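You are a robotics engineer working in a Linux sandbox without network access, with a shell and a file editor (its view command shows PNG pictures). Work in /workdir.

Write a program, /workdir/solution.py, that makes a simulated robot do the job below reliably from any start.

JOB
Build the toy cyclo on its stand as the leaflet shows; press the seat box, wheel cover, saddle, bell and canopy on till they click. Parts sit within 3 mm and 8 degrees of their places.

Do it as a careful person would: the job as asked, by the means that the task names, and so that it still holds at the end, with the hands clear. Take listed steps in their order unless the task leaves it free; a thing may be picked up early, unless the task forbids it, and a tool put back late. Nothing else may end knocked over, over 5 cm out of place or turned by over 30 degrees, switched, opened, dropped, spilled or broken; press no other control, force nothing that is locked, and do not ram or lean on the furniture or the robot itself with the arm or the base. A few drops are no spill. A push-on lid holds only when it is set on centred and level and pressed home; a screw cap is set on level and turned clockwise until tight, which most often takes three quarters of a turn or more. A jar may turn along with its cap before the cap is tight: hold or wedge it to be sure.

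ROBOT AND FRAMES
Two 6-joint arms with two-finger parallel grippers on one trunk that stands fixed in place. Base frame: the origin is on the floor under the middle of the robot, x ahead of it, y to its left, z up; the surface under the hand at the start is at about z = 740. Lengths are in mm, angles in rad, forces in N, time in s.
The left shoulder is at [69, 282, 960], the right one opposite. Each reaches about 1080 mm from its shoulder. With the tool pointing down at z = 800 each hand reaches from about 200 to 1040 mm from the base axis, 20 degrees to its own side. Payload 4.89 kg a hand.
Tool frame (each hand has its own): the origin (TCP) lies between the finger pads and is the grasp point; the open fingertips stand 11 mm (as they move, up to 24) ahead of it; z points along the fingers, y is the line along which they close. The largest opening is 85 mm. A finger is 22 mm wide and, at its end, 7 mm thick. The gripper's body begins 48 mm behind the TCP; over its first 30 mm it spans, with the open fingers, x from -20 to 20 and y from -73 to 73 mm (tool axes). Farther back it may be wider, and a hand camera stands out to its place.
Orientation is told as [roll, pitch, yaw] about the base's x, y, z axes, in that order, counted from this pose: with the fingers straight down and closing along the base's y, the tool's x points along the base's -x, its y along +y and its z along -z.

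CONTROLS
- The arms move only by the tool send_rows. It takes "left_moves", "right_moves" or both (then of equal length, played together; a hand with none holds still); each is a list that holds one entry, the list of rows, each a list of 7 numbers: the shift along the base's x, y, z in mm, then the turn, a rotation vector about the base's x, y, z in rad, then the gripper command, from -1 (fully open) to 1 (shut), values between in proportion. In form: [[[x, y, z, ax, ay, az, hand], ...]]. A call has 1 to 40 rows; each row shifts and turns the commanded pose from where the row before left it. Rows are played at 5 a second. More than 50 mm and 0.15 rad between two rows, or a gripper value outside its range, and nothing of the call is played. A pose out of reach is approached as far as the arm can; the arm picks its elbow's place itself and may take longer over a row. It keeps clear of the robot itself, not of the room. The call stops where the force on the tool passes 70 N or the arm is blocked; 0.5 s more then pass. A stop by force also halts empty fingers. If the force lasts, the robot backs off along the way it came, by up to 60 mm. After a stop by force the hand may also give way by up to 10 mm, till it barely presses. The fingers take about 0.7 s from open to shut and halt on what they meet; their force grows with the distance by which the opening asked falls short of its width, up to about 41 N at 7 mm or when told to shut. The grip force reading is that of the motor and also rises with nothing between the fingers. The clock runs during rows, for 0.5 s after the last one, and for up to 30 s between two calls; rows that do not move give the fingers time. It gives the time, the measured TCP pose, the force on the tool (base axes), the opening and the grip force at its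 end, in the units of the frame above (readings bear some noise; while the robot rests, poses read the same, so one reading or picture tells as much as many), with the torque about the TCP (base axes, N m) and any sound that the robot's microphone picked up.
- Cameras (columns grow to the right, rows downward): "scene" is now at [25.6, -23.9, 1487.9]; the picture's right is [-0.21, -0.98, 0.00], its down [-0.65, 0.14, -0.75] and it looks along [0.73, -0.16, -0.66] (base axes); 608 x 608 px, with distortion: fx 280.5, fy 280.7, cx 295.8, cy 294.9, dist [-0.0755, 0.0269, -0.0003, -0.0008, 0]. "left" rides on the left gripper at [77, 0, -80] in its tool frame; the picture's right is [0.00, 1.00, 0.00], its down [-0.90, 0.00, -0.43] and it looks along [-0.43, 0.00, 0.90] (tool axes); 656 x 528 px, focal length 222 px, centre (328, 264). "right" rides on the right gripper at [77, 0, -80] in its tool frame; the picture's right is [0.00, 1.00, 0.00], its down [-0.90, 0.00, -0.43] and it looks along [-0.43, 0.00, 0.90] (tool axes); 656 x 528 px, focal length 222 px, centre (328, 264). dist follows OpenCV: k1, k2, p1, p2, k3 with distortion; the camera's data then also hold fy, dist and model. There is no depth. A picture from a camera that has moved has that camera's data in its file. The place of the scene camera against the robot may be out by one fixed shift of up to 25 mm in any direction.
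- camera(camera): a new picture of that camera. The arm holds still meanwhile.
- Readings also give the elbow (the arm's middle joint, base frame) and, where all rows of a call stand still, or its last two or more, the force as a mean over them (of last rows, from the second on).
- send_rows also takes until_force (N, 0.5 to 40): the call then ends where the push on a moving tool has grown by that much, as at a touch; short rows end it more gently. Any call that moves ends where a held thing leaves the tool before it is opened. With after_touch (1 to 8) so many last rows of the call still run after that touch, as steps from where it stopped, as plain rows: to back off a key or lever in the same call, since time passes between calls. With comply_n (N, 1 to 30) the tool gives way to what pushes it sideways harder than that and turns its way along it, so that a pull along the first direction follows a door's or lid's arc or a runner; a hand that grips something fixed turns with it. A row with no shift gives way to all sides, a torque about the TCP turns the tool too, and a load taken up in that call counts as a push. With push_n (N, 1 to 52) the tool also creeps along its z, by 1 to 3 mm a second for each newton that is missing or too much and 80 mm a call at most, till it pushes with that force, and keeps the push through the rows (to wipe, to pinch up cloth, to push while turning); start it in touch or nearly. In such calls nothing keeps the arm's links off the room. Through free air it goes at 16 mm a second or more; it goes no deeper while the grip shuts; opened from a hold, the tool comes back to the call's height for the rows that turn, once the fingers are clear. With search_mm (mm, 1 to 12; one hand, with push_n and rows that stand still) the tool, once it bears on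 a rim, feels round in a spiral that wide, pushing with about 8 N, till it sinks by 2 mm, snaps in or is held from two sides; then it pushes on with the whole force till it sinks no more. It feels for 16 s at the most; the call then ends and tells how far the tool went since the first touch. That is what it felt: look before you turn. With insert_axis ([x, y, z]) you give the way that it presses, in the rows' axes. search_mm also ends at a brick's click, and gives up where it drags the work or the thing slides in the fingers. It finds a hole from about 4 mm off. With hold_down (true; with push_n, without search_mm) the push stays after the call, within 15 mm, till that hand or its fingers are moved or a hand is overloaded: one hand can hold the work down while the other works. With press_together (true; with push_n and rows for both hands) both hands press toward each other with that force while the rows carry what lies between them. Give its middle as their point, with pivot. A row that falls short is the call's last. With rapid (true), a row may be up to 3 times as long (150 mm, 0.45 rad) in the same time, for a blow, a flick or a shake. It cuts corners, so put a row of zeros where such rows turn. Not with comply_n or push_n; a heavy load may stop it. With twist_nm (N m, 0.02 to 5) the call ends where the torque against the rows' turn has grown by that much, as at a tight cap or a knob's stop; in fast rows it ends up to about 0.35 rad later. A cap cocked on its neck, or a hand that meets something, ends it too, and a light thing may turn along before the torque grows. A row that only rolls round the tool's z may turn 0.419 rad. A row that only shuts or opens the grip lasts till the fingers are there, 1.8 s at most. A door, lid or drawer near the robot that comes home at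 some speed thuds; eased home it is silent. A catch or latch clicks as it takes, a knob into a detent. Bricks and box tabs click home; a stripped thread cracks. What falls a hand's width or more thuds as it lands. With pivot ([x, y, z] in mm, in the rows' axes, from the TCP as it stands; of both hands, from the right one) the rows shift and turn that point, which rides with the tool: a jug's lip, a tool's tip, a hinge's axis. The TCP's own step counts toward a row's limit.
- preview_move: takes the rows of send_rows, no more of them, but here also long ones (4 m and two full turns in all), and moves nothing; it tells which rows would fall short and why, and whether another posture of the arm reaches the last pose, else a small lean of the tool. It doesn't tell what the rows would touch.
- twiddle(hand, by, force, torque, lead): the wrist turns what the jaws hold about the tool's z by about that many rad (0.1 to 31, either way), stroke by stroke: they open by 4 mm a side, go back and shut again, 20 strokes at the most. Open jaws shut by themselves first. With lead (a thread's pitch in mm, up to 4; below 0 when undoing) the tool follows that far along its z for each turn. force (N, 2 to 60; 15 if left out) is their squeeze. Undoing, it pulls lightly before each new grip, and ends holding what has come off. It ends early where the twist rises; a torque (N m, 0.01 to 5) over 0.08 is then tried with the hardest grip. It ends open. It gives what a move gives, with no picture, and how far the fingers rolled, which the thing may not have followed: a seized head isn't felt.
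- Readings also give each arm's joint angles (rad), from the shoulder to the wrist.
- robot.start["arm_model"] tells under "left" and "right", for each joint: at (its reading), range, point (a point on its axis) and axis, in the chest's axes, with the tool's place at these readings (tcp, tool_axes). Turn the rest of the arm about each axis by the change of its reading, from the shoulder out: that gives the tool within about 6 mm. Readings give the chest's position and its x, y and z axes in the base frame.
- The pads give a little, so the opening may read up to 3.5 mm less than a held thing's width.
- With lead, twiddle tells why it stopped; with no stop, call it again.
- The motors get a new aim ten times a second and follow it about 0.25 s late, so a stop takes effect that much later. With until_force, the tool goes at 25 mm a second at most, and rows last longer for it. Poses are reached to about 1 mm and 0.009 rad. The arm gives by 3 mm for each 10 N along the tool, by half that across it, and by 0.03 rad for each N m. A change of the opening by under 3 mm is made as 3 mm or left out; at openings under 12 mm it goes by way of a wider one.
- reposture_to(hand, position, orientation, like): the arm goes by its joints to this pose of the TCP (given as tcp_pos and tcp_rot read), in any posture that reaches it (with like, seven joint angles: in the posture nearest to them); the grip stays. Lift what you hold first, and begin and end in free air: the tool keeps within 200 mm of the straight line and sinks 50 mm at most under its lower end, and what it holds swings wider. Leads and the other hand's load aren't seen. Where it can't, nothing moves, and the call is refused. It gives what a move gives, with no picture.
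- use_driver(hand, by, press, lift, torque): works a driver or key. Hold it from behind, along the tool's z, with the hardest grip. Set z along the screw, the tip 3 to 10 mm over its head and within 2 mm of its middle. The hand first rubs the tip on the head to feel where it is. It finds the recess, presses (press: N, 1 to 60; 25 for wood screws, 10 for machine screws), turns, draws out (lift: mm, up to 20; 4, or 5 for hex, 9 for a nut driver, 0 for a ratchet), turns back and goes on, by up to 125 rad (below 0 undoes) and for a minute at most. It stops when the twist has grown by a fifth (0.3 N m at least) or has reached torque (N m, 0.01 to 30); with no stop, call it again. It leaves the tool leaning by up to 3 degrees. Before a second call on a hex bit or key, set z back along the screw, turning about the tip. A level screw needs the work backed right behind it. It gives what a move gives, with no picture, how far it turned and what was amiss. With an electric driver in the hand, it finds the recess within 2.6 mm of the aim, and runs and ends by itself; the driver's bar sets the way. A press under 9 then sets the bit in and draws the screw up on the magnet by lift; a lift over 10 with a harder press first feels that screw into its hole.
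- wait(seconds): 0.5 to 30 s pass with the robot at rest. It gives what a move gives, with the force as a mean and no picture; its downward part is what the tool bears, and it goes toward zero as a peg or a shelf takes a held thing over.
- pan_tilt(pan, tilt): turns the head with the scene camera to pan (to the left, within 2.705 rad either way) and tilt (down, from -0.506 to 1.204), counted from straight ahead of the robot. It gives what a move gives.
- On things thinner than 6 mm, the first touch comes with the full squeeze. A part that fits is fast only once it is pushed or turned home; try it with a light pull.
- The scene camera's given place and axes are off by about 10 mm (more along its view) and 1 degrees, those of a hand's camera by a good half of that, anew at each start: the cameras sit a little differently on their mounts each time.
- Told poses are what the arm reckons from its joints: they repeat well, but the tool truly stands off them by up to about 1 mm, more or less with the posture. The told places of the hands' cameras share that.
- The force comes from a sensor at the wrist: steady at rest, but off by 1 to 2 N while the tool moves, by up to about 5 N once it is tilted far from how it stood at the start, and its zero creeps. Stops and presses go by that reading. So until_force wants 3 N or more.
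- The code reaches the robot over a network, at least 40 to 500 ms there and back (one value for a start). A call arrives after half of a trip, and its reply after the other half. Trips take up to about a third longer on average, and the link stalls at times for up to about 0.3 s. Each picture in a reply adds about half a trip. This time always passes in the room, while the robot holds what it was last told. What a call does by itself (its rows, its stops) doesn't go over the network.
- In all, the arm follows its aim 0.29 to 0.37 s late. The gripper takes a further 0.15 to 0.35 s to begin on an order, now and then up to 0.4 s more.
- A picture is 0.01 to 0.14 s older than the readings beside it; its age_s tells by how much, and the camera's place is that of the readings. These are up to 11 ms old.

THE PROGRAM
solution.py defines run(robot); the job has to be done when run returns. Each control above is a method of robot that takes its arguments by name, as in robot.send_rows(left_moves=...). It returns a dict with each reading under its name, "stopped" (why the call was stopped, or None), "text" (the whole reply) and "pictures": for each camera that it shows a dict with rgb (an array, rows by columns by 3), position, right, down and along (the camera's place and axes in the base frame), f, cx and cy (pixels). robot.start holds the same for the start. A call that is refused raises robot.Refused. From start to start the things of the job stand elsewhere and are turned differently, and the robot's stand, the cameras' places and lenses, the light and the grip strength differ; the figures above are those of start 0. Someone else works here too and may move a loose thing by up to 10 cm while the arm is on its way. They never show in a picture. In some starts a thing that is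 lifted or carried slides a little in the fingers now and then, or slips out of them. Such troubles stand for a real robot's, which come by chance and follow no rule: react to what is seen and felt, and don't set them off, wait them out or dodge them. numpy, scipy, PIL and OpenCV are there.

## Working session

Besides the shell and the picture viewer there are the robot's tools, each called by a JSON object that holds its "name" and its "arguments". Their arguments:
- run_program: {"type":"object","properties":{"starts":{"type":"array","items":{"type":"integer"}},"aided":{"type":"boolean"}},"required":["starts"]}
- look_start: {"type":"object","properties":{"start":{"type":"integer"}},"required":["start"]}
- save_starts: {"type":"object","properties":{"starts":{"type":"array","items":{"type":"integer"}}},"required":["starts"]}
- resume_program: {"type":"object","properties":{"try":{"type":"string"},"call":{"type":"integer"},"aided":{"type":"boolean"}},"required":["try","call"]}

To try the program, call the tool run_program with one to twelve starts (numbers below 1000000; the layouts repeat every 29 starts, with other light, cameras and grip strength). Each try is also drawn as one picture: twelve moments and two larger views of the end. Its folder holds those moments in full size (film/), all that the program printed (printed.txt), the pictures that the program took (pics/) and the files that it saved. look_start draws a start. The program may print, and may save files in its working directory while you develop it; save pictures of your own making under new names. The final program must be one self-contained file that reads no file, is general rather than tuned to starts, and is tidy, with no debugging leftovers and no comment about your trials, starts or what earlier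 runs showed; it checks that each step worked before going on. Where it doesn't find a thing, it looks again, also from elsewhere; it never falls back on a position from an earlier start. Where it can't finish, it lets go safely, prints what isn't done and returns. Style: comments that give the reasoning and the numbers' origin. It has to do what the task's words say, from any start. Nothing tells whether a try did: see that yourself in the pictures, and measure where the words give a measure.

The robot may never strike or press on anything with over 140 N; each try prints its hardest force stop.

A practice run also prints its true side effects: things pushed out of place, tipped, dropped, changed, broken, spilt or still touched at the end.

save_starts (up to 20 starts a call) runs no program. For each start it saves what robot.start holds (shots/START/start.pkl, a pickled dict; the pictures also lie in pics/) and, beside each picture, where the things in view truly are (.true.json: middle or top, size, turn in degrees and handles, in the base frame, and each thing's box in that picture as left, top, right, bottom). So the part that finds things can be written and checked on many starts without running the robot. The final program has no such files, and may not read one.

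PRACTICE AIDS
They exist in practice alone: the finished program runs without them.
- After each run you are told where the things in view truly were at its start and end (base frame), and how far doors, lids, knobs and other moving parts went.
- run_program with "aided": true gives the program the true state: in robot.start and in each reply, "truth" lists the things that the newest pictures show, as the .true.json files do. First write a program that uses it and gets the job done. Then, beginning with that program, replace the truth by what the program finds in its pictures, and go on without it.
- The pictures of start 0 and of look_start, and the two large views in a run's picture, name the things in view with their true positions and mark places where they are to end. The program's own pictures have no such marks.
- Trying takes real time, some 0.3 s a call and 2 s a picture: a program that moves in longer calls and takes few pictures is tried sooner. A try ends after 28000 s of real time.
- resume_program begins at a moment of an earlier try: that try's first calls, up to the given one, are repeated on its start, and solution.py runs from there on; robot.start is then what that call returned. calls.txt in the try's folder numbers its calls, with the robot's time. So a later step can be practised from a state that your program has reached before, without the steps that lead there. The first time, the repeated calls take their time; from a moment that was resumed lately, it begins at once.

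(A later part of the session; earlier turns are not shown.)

View /workdir/v/a.png

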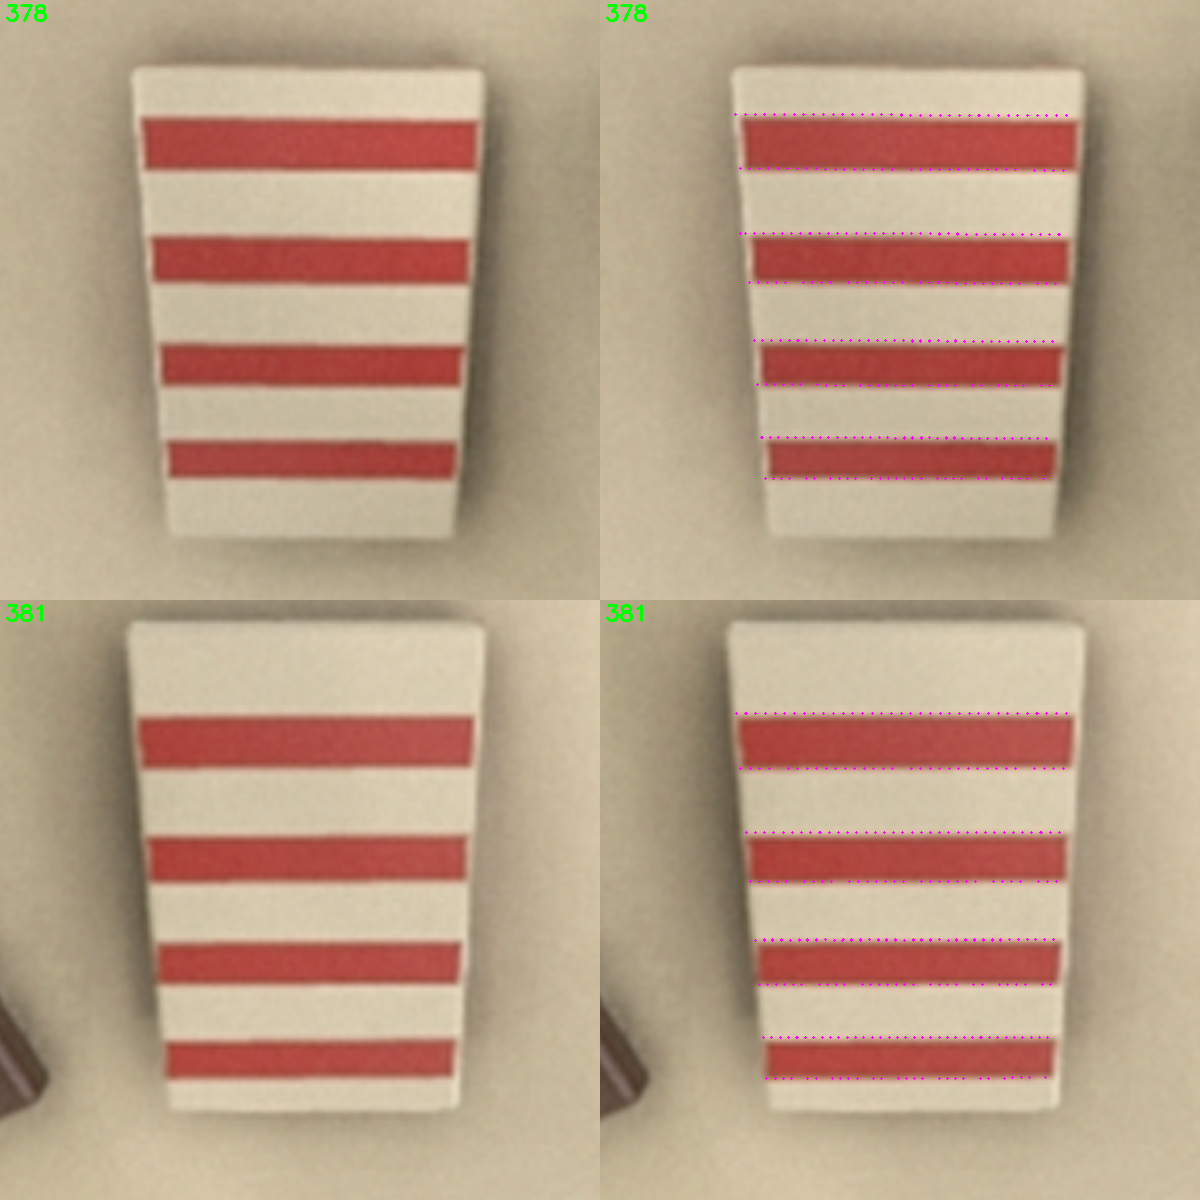

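```bash
cd /workdir && ls && wc -l src/*.py && cat src/a_geom.py src/b_paint.py
```

```text
ba.py
ba2.py
ba3.py
chk.py
col.py
colours.pkl
dev.py
e1.py
e2.py
ed1.py
ex.py
fit8.pkl
lib0.py
lib1.py
lk.py
lp.py
lv.py
mk.sh
models.py
mont.py
o1.txt
o2.txt
p1.py
p2.py
p3.py
p4.py
p5.py
pics
poses29.pkl
poses32.pkl
poses34.pkl
poses36.pkl
poses37.pkl
poses40.pkl
poses42.pkl
poses45.pkl
poses51.pkl
poses52.pkl
r1.py
r2.py
r3.py
r4.py
r5.py
res.py
runs
sb.py
shots
solution.py
src
src_old
src_v1
src_v2
st.pkl
st2.pkl
start0
sv.py
sv2.py
t1.py
t10.py
t11.py
t12.py
t13.py
t2.py
t3.py
t4.py
t5.py
t6.py
t7.py
t8.py
t9.py
tab.py
v
  225 src/a_geom.py
   14 src/b_paint.py
  158 src/c_parts.py
  228 src/d_vision.py
  256 src/e_find.py
  161 src/f_arm.py
  195 src/g_plan.py
  628 src/h_job.py
  101 src/z_dev.py
 1966 total
import functools
import itertools
from typing import NamedTuple

import cv2
import numpy as np
from scipy.spatial import ConvexHull, cKDTree
from scipy.spatial.transform import Rotation

# ----------------------------------------------------------------------------
# Poses: 4 x 4 matrices, mm and rad
# ----------------------------------------------------------------------------

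X, Y, Z = np.eye(3)
TOOL_DOWN = np.diag([-1.0, 1.0, -1.0])  # the tool's axes at roll = pitch = yaw = 0
DEG = np.pi / 180


def rot(vector):
    return cv2.Rodrigues(np.asarray(vector, float))[0]


def rotvec(matrix):
    return Rotation.from_matrix(matrix[:3, :3]).as_rotvec()


def swing_onto(a, b):
    """The shortest turn that lays direction a onto b."""
    return Rotation.align_vectors([b], [a])[0].as_matrix()


def pose(position=(0, 0, 0), axes=np.eye(3)):
    T = np.eye(4)
    T[:3, :3], T[:3, 3] = axes, position
    return T


def inv(T):
    return pose(-T[:3, :3].T @ T[:3, 3], T[:3, :3].T)


def apply(T, points):
    return np.asarray(points, float) @ T[:3, :3].T + T[:3, 3]


def shifted(T, by):
    return pose(T[:3, 3] + by, T[:3, :3])


def turned(T, vector, about):
    R = rot(vector)
    return pose(about + R @ (T[:3, 3] - about), R @ T[:3, :3])


def between(A, B, share):
    turn = rotvec(B[:3, :3] @ A[:3, :3].T)
    return pose(A[:3, 3] + share * (B[:3, 3] - A[:3, 3]), rot(share * turn) @ A[:3, :3])


def gap(A, B):
    """Distance and angle between two poses."""
    return norm(A[:3, 3] - B[:3, 3]), norm(rotvec(A[:3, :3] @ B[:3, :3].T))


def norm(v):
    return np.linalg.norm(v, axis=-1)


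def unit(v):
    return v / np.maximum(norm(v), 1e-9)[..., None]


def dot(a, b):
    return (a * b).sum(-1)


# ----------------------------------------------------------------------------
# Shapes: unions of convex solids
# ----------------------------------------------------------------------------

class Solid:
    """The convex body between two polygons with equally many corners."""

    def __init__(self, ring_a, ring_b, paint, bevel=0.5):
        a, b = np.array(ring_a, float), np.array(ring_b, float)
        n = len(a)
        self.corners = np.vstack([a, b])
        self.middle = self.corners.mean(0)
        self.low, self.high = self.corners.min(0), self.corners.max(0)
        self.paint, self.bevel = paint, bevel
        i = np.arange(n)
        j = (i + 1) % n
        caps = [np.cross(r - r.mean(0), r[j] - r.mean(0)).sum(0) for r in (a, b)]
        normals = unit(np.vstack([np.cross(b[j] - a[i], b[i] - a[j]), caps]))
        on_face = np.vstack([a, a[:1], b[:1]])
        self.normals = normals * np.sign(dot(normals, on_face - self.middle))[:, None]
        self.offsets = dot(self.normals, on_face)
        self.faces = [[k, m, n + m, n + k] for k, m in zip(i, j)] + [list(i), list(n + i)]
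        # Each edge: its two corners and its two faces.
        self.edges = np.vstack([np.c_[i, j, i, 0 * i + n], np.c_[n + i, n + j, i, 0 * i + n + 1],
                                np.c_[j, n + j, i, j]])

    def depth(self, points):
        """About the distance of points from the solid; below 0 inside."""
        return (points @ self.normals.T - self.offsets).max(1)


def prism(outline, axis, start, end, paint, bevel=0.5):
    """An outline, given in the two other axes, drawn out along axis 0, 1 or 2."""
    outline = np.array(outline, float)
    return Solid(np.insert(outline, axis, start, 1), np.insert(outline, axis, end, 1), paint, bevel)


def box(x0, x1, y0, y1, z0, z1, paint, bevel=0.5):
    return prism([(x0, y0), (x1, y0), (x1, y1), (x0, y1)], 2, z0, z1, paint, bevel)


def circle(u, v, radius, sides):
    angle = (np.arange(sides) + 0.5) * 2 * np.pi / sides
    return np.c_[u + radius * np.cos(angle), v + radius * np.sin(angle)]


def rod(axis, u, v, radius, start, end, paint, bevel=0.4, sides=16):
    return prism(circle(u, v, radius, sides), axis, start, end, paint, bevel)


class Shape:
    """Solids with sample points along their edges and over their skin."""

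    def __init__(self, solids, step=1.5):
        self.solids = solids
        self.corners = np.vstack([s.corners for s in solids])
        self.low, self.high = self.corners.min(0), self.corners.max(0)
        self.middle = (self.low + self.high) / 2
        self.radius = norm(self.corners - self.middle).max()
        self.lows = np.array([s.low for s in solids])
        self.highs = np.array([s.high for s in solids])
        self._sample_edges(step)
        self._sample_skin(2 * step)
        self.points = np.vstack([self.skin, self.edge_point[::2]])

    def depth(self, points):
        return np.min([s.depth(points) for s in self.solids], axis=0)

    def _sample_edges(self, step):
        rows, first = [], 0
        for s in self.solids:
            length = norm(s.corners[s.edges[:, 0]] - s.corners[s.edges[:, 1]])
            for (a, b, f, g), size in zip(s.edges, length):
                count = max(1, round(size / step))
                rows += [(first + a, first + b, (k + 0.5) / count, size / count, s.bevel,
                          *s.normals[f], *s.normals[g]) for k in range(count)]
            first += len(s.corners)
        rows = np.array(rows)
        a, b = self.corners[rows[:, 0].astype(int)], self.corners[rows[:, 1].astype(int)]
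        points = a + rows[:, 2:3] * (b - a)
        keep = self.depth(points) > -0.05
        rows = rows[keep]
        self.edge_point, self.edge_way = points[keep], unit(b - a)[keep]
        self.edge_length, self.edge_bevel = rows[:, 3], rows[:, 4]
        self.edge_face_a, self.edge_face_b = rows[:, 5:8], rows[:, 8:11]

    def _sample_skin(self, step):
        """Points spread evenly by area, without those buried in another solid."""
        rows = []
        for s in self.solids:
            face, tri = zip(*[(k, (f[0], f[m], f[m + 1]))
                              for k, f in enumerate(s.faces) for m in range(1, len(f) - 1)])
            a, b, c = s.corners[np.array(tri).T]
            area = np.cumsum(norm(np.cross(b - a, c - a)) / 2)
            count = max(6, round(area[-1] / step ** 2))
            k = np.arange(count) + 0.5
            pick = np.searchsorted(area, k / count * area[-1])
            u, v = k * 0.754878 % 1, k * 0.569840 % 1  # the R2 low-discrepancy sequence
            u, v = np.where(u + v > 1, 1 - u, u), np.where(u + v > 1, 1 - v, v)
            points = a[pick] + u[:, None] * (b - a)[pick] + v[:, None] * (c - a)[pick]
            rows.append(np.c_[points, s.normals[np.array(face)[pick]],
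                              np.full(count, area[-1] / count), np.full(count, PAINT[s.paint])])
        rows = np.vstack(rows)
        rows = rows[self.depth(rows[:, :3] + 0.05 * rows[:, 3:6]) > 0]
        self.skin, self.skin_normal = rows[:, :3], rows[:, 3:6]
        self.skin_area, self.skin_paint = rows[:, 6], rows[:, 7].astype(int)


def clearance(solids, T, points, enough=30.0):
    """How far the points stay from the solids at pose T."""
    local, least = apply(inv(T), points), enough
    for s in solids:
        near = local[((local > s.low - least) & (local < s.high + least)).all(1)]
        if len(near):
            least = min(least, s.depth(near).min())
    return least


def cast(eye, rays, bodies):
    """The first hit of unit rays on (shape, pose) bodies: distance, body, paint and normal."""
    count = len(rays)
    far, owner = np.full(count, np.inf), np.full(count, -1)
    paint, normal = np.full(count, PAINT["table"]), np.zeros((count, 3))
    for index, (shape, T) in enumerate(bodies):
        origin = apply(inv(T), eye)
        to_middle = shape.middle - origin
        local = rays @ T[:3, :3]
        near = np.flatnonzero(to_middle @ to_middle - (local @ to_middle) ** 2 < shape.radius ** 2)
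        if not len(near):
            continue
        local = np.where(np.abs(local[near]) < 1e-9, 1e-9, local[near])
        enter, leave = np.full((len(shape.solids), len(near)), 0.0), np.inf
        for axis in range(3):  # the solids' bounding boxes sort out most rays
            t0 = np.outer(shape.lows[:, axis] - origin[axis], 1 / local[:, axis])
            t1 = np.outer(shape.highs[:, axis] - origin[axis], 1 / local[:, axis])
            enter, leave = np.maximum(enter, np.minimum(t0, t1)), np.minimum(leave, np.maximum(t0, t1))
        for s, through in zip(shape.solids, enter <= leave):
            k = np.flatnonzero(through)
            if not len(k):
                continue
            slope = local[k] @ s.normals.T
            t = (s.offsets - s.normals @ origin) / np.where(np.abs(slope) < 1e-9, 1e-9, slope)
            entries = np.where(slope <= -1e-9, t, -np.inf)
            face, t_in = entries.argmax(1), entries.max(1)
            hit = (t_in > 0) & (t_in <= np.where(slope > -1e-9, t, np.inf).min(1)) & (t_in < far[near[k]])
            k = near[k[hit]]
            far[k], owner[k], paint[k] = t_in[hit], index, PAINT[s.paint]
            normal[k] = s.normals[face[hit]] @ T[:3, :3].T
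    return far, owner, paint, normal


# How each paint differs from the table top in a picture: in log brightness, log red/green
# and log green/blue (medians over the kit), and how far gloss spreads it toward plain grey.
PAINTS = {
    "table": (-0.08, 0.0, 0.0, 0.03), "green": (-0.73, -0.5, 0.09, 0.16), "blue": (-0.53, -0.38, -0.53, 0.13),
    "red": (-0.65, 0.7, -0.05, 0.24), "yellow": (-0.53, 0.15, 0.85, 0.18), "gold": (-0.69, 0.21, 0.74, 0.25),
    "orange": (-0.64, 0.45, 0.51, 0.14), "wood": (-0.41, 0.11, 0.2, 0.06), "brown": (-1.0, 0.17, -0.06, 0.11),
    "grey": (-0.5, -0.04, -0.12, 0.04), "black": (-1.3, -0.03, -0.12, 0.05), "cream": (-0.05, 0.0, 0.0, 0.03),
    "steel": (-0.45, -0.02, -0.08, 0.04), "paper": (0.15, -0.03, -0.12, 0.04), "hand": (-1.3, -0.03, -0.12, 0.05),
    "spokes": (-0.3, 0.0, 0.0, 0.03),
}
PAINT = {name: index for index, name in enumerate(PAINTS)}
TINTS, GLOSS = np.split(np.array(list(PAINTS.values())), [3], axis=1)
```

```bash
cd /workdir && cat src/c_parts.py
```

```text
# ----------------------------------------------------------------------------
# The kit, as measured on the parts. Every part is drawn as it sits on the
# cyclo: x toward the rear, z up, its underside (or its axle) at z = 0.
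# ----------------------------------------------------------------------------

TABLE_Z = 740.0
PEG_HEIGHT = 10.0


def peg(x, y, z, radius=3.0):
    shaft, tip = circle(x, y, radius, 16), circle(x, y, radius - 1.2, 16)
    return [prism(shaft, 2, z, z + 7.9, "wood", 0),
            Solid(np.insert(shaft, 2, z + 7.9, 1), np.insert(tip, 2, z + 9.4, 1), "wood", 0)]


def square_peg(x, z):
    return [box(x - 3.8, x + 3.8, -3.8, 3.8, z, z + PEG_HEIGHT, "wood", 0.8)]


def grooved_bar(x0, x1, y0, y1, groove):
    return [box(x0, groove - 3.7, y0, y1, 0, 15.9, "green"),
            box(groove - 3.7, groove + 3.7, y0, y1, 0, 7.6, "green"),
            box(groove + 3.7, x1, y0, y1, 0, 15.9, "green")]


def wheel(y):
    return [rod(1, 0, 0, 39.9, y - 4.6, y + 4.6, "black", 1.5, 48),
            rod(1, 0, 0, 33.5, y - 4.65, y + 4.65, "spokes", 0, 32),
            rod(1, 0, 0, 6.5, y - 6, y + 6, "red")]


def arch(radius, start, corners):
    """The wheel cover's outline; its centre lies 5 mm below the cover's foot."""
    angle = np.linspace(start, np.pi - start, corners)
    return np.c_[radius * np.cos(angle), radius * np.sin(angle) - 5]


def mirrored(half):
    return half + [(x, -y) for x, y in half[::-1]]


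def bell_ring(radius, z):
    return np.insert(circle(0, 0, radius, 24), 2, z, 1)


def leaflet_panel(y0, y1, up0, up1, lift, paint):
    """A patch of the leaflet, which leans back by 30.4 degrees from its lower edge."""
    lean = pose(axes=rot(-30.4 * DEG * Y))
    corners = box(-3 if lift == 0 else 0, lift, y0, y1, up0, up1, paint).corners
    return Solid(apply(lean, corners[:4]), apply(lean, corners[4:]), paint, 0)


STAND = Shape(
    [box(-49.3, 294.4, -64.3, 64.3, 0, 12, "brown", 1.5), box(-6.6, 6.6, -21.8, 21.8, 12, 43.8, "wood", 0.8),
     box(165.3, 178.7, -8.7, 8.7, 12, 43.8, "wood", 0.8)] + peg(0, 0, 43.8, 4.7) + peg(172, 0, 43.8)
    + [rod(2, x, y, 3.5, 12, 12.8, "steel") for x in (-38, 283) for y in (-52, 52)], step=2.0)
RACK = Shape(
    [box(-20, 20, -115, 145, 0, 3.8, "wood")]
    + [box(x0, x1, y - half, y + half, z0, z1, "wood")
       for y, half in ((-85, 9), (-13, 4), (13, 4), (84, 5), (126, 5))
       for x0, x1, z0, z1 in ((-12, 12, 3.8, 42.6), (-12, -3.7, 42.6, 49.6), (3.7, 12, 42.6, 49.6))], step=2.0)
LEAFLET = Shape([leaflet_panel(-210, 210, 3, 303, 0, "paper"),
                 leaflet_panel(10, 193, 19, 88, 0.2, "brown")], step=5.0)

SHAPES = {
    "stand": STAND, "rack": RACK, "leaflet": LEAFLET,
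    "frame": Shape(
        grooved_bar(-75, 38, -26.9, 26.9, 0) + grooved_bar(38, 142, -10.9, 10.9, 105)
        + [box(142, 152, -19.9, 19.9, 0, 15.9, "green")]
        + grooved_bar(152, 228, 8.1, 19.9, 195) + grooved_bar(152, 228, -19.9, -8.1, 195)
        + square_peg(-57, 15.9) + square_peg(62, 15.9)
        + [s for x, y in ((-20, 0), (24, 14), (24, -14), (93, 0), (117, 0), (175, -14), (215, 14))
           for s in peg(x, y, 15.9)]),
    "single wheel": Shape(wheel(0) + [rod(1, 0, 0, 2.9, -20, 20, "steel")]),
    "pedal crank": Shape(
        [rod(1, 0, 0, 13.9, 12, 18, "orange", 0.5, 32), rod(1, 0, 0, 13.9, -18, -12, "orange", 0.5, 32),
         rod(1, 0, 0, 2.9, -12, 12, "steel"),
         box(8.2, 19.8, 18, 33.8, -2.7, 2.7, "black", 1), box(-19.8, -8.2, -33.8, -18, -2.7, 2.7, "black", 1)]),
    "front wheel pair": Shape(
        wheel(50) + wheel(-50) + [rod(1, 0, 0, 2.9, -28.5, 28.5, "steel"),
                                  rod(1, 0, 0, 5.9, 28.5, 44, "wood"), rod(1, 0, 0, 5.9, -44, -28.5, "wood")]),
    "wheel cover": Shape(
        [prism(arch(47.25, 0.106, 21), 1, 20.7, 23.4, "blue", 0),
         prism(arch(47.25, 0.106, 21), 1, -23.4, -20.7, "blue", 0),
         prism(arch(47.5, 0.59, 17), 1, -20.7, 20.7, "blue", 0),
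         box(-30, 30, 7.5, 20.7, 0, 21.4, "blue"), box(-30, 30, -20.7, -7.5, 0, 21.4, "blue")]),
    "seat box": Shape([box(-33.8, 33.8, -26.8, 26.8, 0, 27.8, "wood")] + square_peg(-8, 27.8)
                      + peg(27, 14, 27.8) + peg(27, -14, 27.8)),
    "footrest": Shape([box(-15.9, 15.9, -26.8, 26.8, 0, 15.9, "grey"),
                       prism([(-15.8, 15.9), (-9.1, 15.9), (-19.4, 40.3), (-23.8, 37.5)], 1, -26.8, 26.8, "grey")]),
    "saddle": Shape([box(-18.9, 18.9, -9.9, 9.9, 0, 13.8, "wood"), rod(2, 0, 0, 5, 13.8, 56.3, "wood", 0),
                     prism(mirrored([(-23.8, 5.2), (8.7, 14.6), (15.4, 13.9), (19.4, 8.8)]),
                           2, 56.3, 67.5, "brown", 1.5)]),
    "seat pad": Shape([box(-24.8, 24.8, -24.8, 24.8, 0, 16.9, "red", 1.5)]),
    "handlebar": Shape([box(-9.9, 9.9, -9.9, 9.9, 0, 79.9, "yellow", 1), rod(1, 0, 72, 4, -24, 24, "steel"),
                        rod(1, 0, 72, 5, 24, 42, "black"), rod(1, 0, 72, 5, -42, -24, "black")] + peg(0, 0, 79.9)),
    "bell": Shape([Solid(bell_ring(*a), bell_ring(*b), "gold", 0) for a, b in
                   itertools.pairwise([(9, 0), (9, 11.5), (8, 14.6), (4.5, 16.4)])], step=1.0),
    "backrest": Shape([box(-6.9, 6.9, -26.9, 26.9, 0, 79.8, "wood"), box(-11.8, -6.9, -22.7, 22.7, 22.3, 65, "red", 1.5)]
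                      + peg(0, 14, 79.8) + peg(0, -14, 79.8)),
    "canopy": Shape(
        [box(-41, 41, -27, 27, 16.3, 19, "cream"), box(-41, 41, 23.9, 26.9, 0, 16.3, "red"),
         box(-41, 41, -26.9, -23.9, 0, 16.3, "red"), box(-41, -38, -23.9, 23.9, 0, 16.3, "red"),
         box(27, 41, -23.9, 23.9, 0, 16.3, "cream")]
        + [box(x - 4, x + 4, -26, 26, 19, 19.1, "red", 0) for x in (-30, -12, 6, 24)]),
}

# Where the turning parts hang in their rack, each turned by 15 degrees about its axle.
IN_RACK = {name: pose((0, y, 45.7), rot(-15 * DEG * Y))
           for name, y in (("single wheel", 0), ("pedal crank", -85), ("front wheel pair", 105))}
SHAPES["loaded rack"] = Shape(RACK.solids + [Solid(*np.split(apply(T, s.corners), 2), s.paint, s.bevel)
                                             for name, T in IN_RACK.items() for s in SHAPES[name].solids], step=2.0)

# The turns that leave a part as it looks: so many about z, and any about a round part's axis.
SAME_AFTER = {name: [pose(axes=rot(2 * np.pi * k / count * Z)) for k in range(count)] for name, count in
              (dict.fromkeys(SHAPES, 1) | dict.fromkeys(["wheel cover", "handlebar", *IN_RACK], 2)
               | {"seat pad": 4, "bell": 12}).items()}
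ROUND = {"bell": Z, "single wheel": Y, "front wheel pair": Y}

# The leaflet's steps in order, with each part's place on the cyclo (origin: the frame's
# underside below the front axle). Within a step the leaflet leaves the order free.
PLACES = {
    "frame": (0, 0, 0),
    "front wheel pair": (0, 0, 10.5), "pedal crank": (105, 0, 10.5), "single wheel": (195, 0, 10.5),
    "seat box": (2, 0, 16), "wheel cover": (195, 0, 16),
    "footrest": (-57, 0, 16), "saddle": (105, 0, 16),
    "seat pad": (-6, 0, 44), "handlebar": (62, 0, 16),
    "bell": (62, 0, 96), "backrest": (29, 0, 44),
    "canopy": (-5, 0, 124),
}
SITS_ON = dict.fromkeys(PLACES, "frame") | {
    "frame": "stand", "seat pad": "seat box", "backrest": "seat box", "bell": "handlebar", "canopy": "backrest"}
CYCLO_ON_STAND = np.array([40, 0, 44])
# The parts that click, each with the point of its top that lies over its pegs.
CLICKING = {"seat box": (9.5, 0, 27.8), "wheel cover": (0, 0, 42.5), "saddle": (0, 0, 67.5),
            "bell": (0, 0, 16.4), "canopy": (34, 0, 19)}


def likeness(name, poses, T):
    """The cosines of the angles between T and a part at these poses, after each of SAME_AFTER."""
    turns = np.array([T[:3, :3].T @ poses[..., :3, :3] @ same[:3, :3] for same in SAME_AFTER[name]])
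    return turns @ ROUND[name] @ ROUND[name] if name in ROUND else (np.einsum("...ii", turns) - 1) / 2


def most_alike(name, T, U):
    """Of the poses in which a part looks as at T, the one that is turned most like U."""
    T = T @ SAME_AFTER[name][likeness(name, T, U).argmax()]
    if name in ROUND:
        return pose(T[:3, 3], swing_onto(U[:3, :3] @ ROUND[name], T[:3, :3] @ ROUND[name]) @ U[:3, :3])
    return T


def offset(name, T, U):
    """The distance between a part's middles at two poses, and the angle between them."""
    T, middle = most_alike(name, T, U), SHAPES[name].middle
    return norm(apply(T, middle) - apply(U, middle)), gap(T, U)[1]
```

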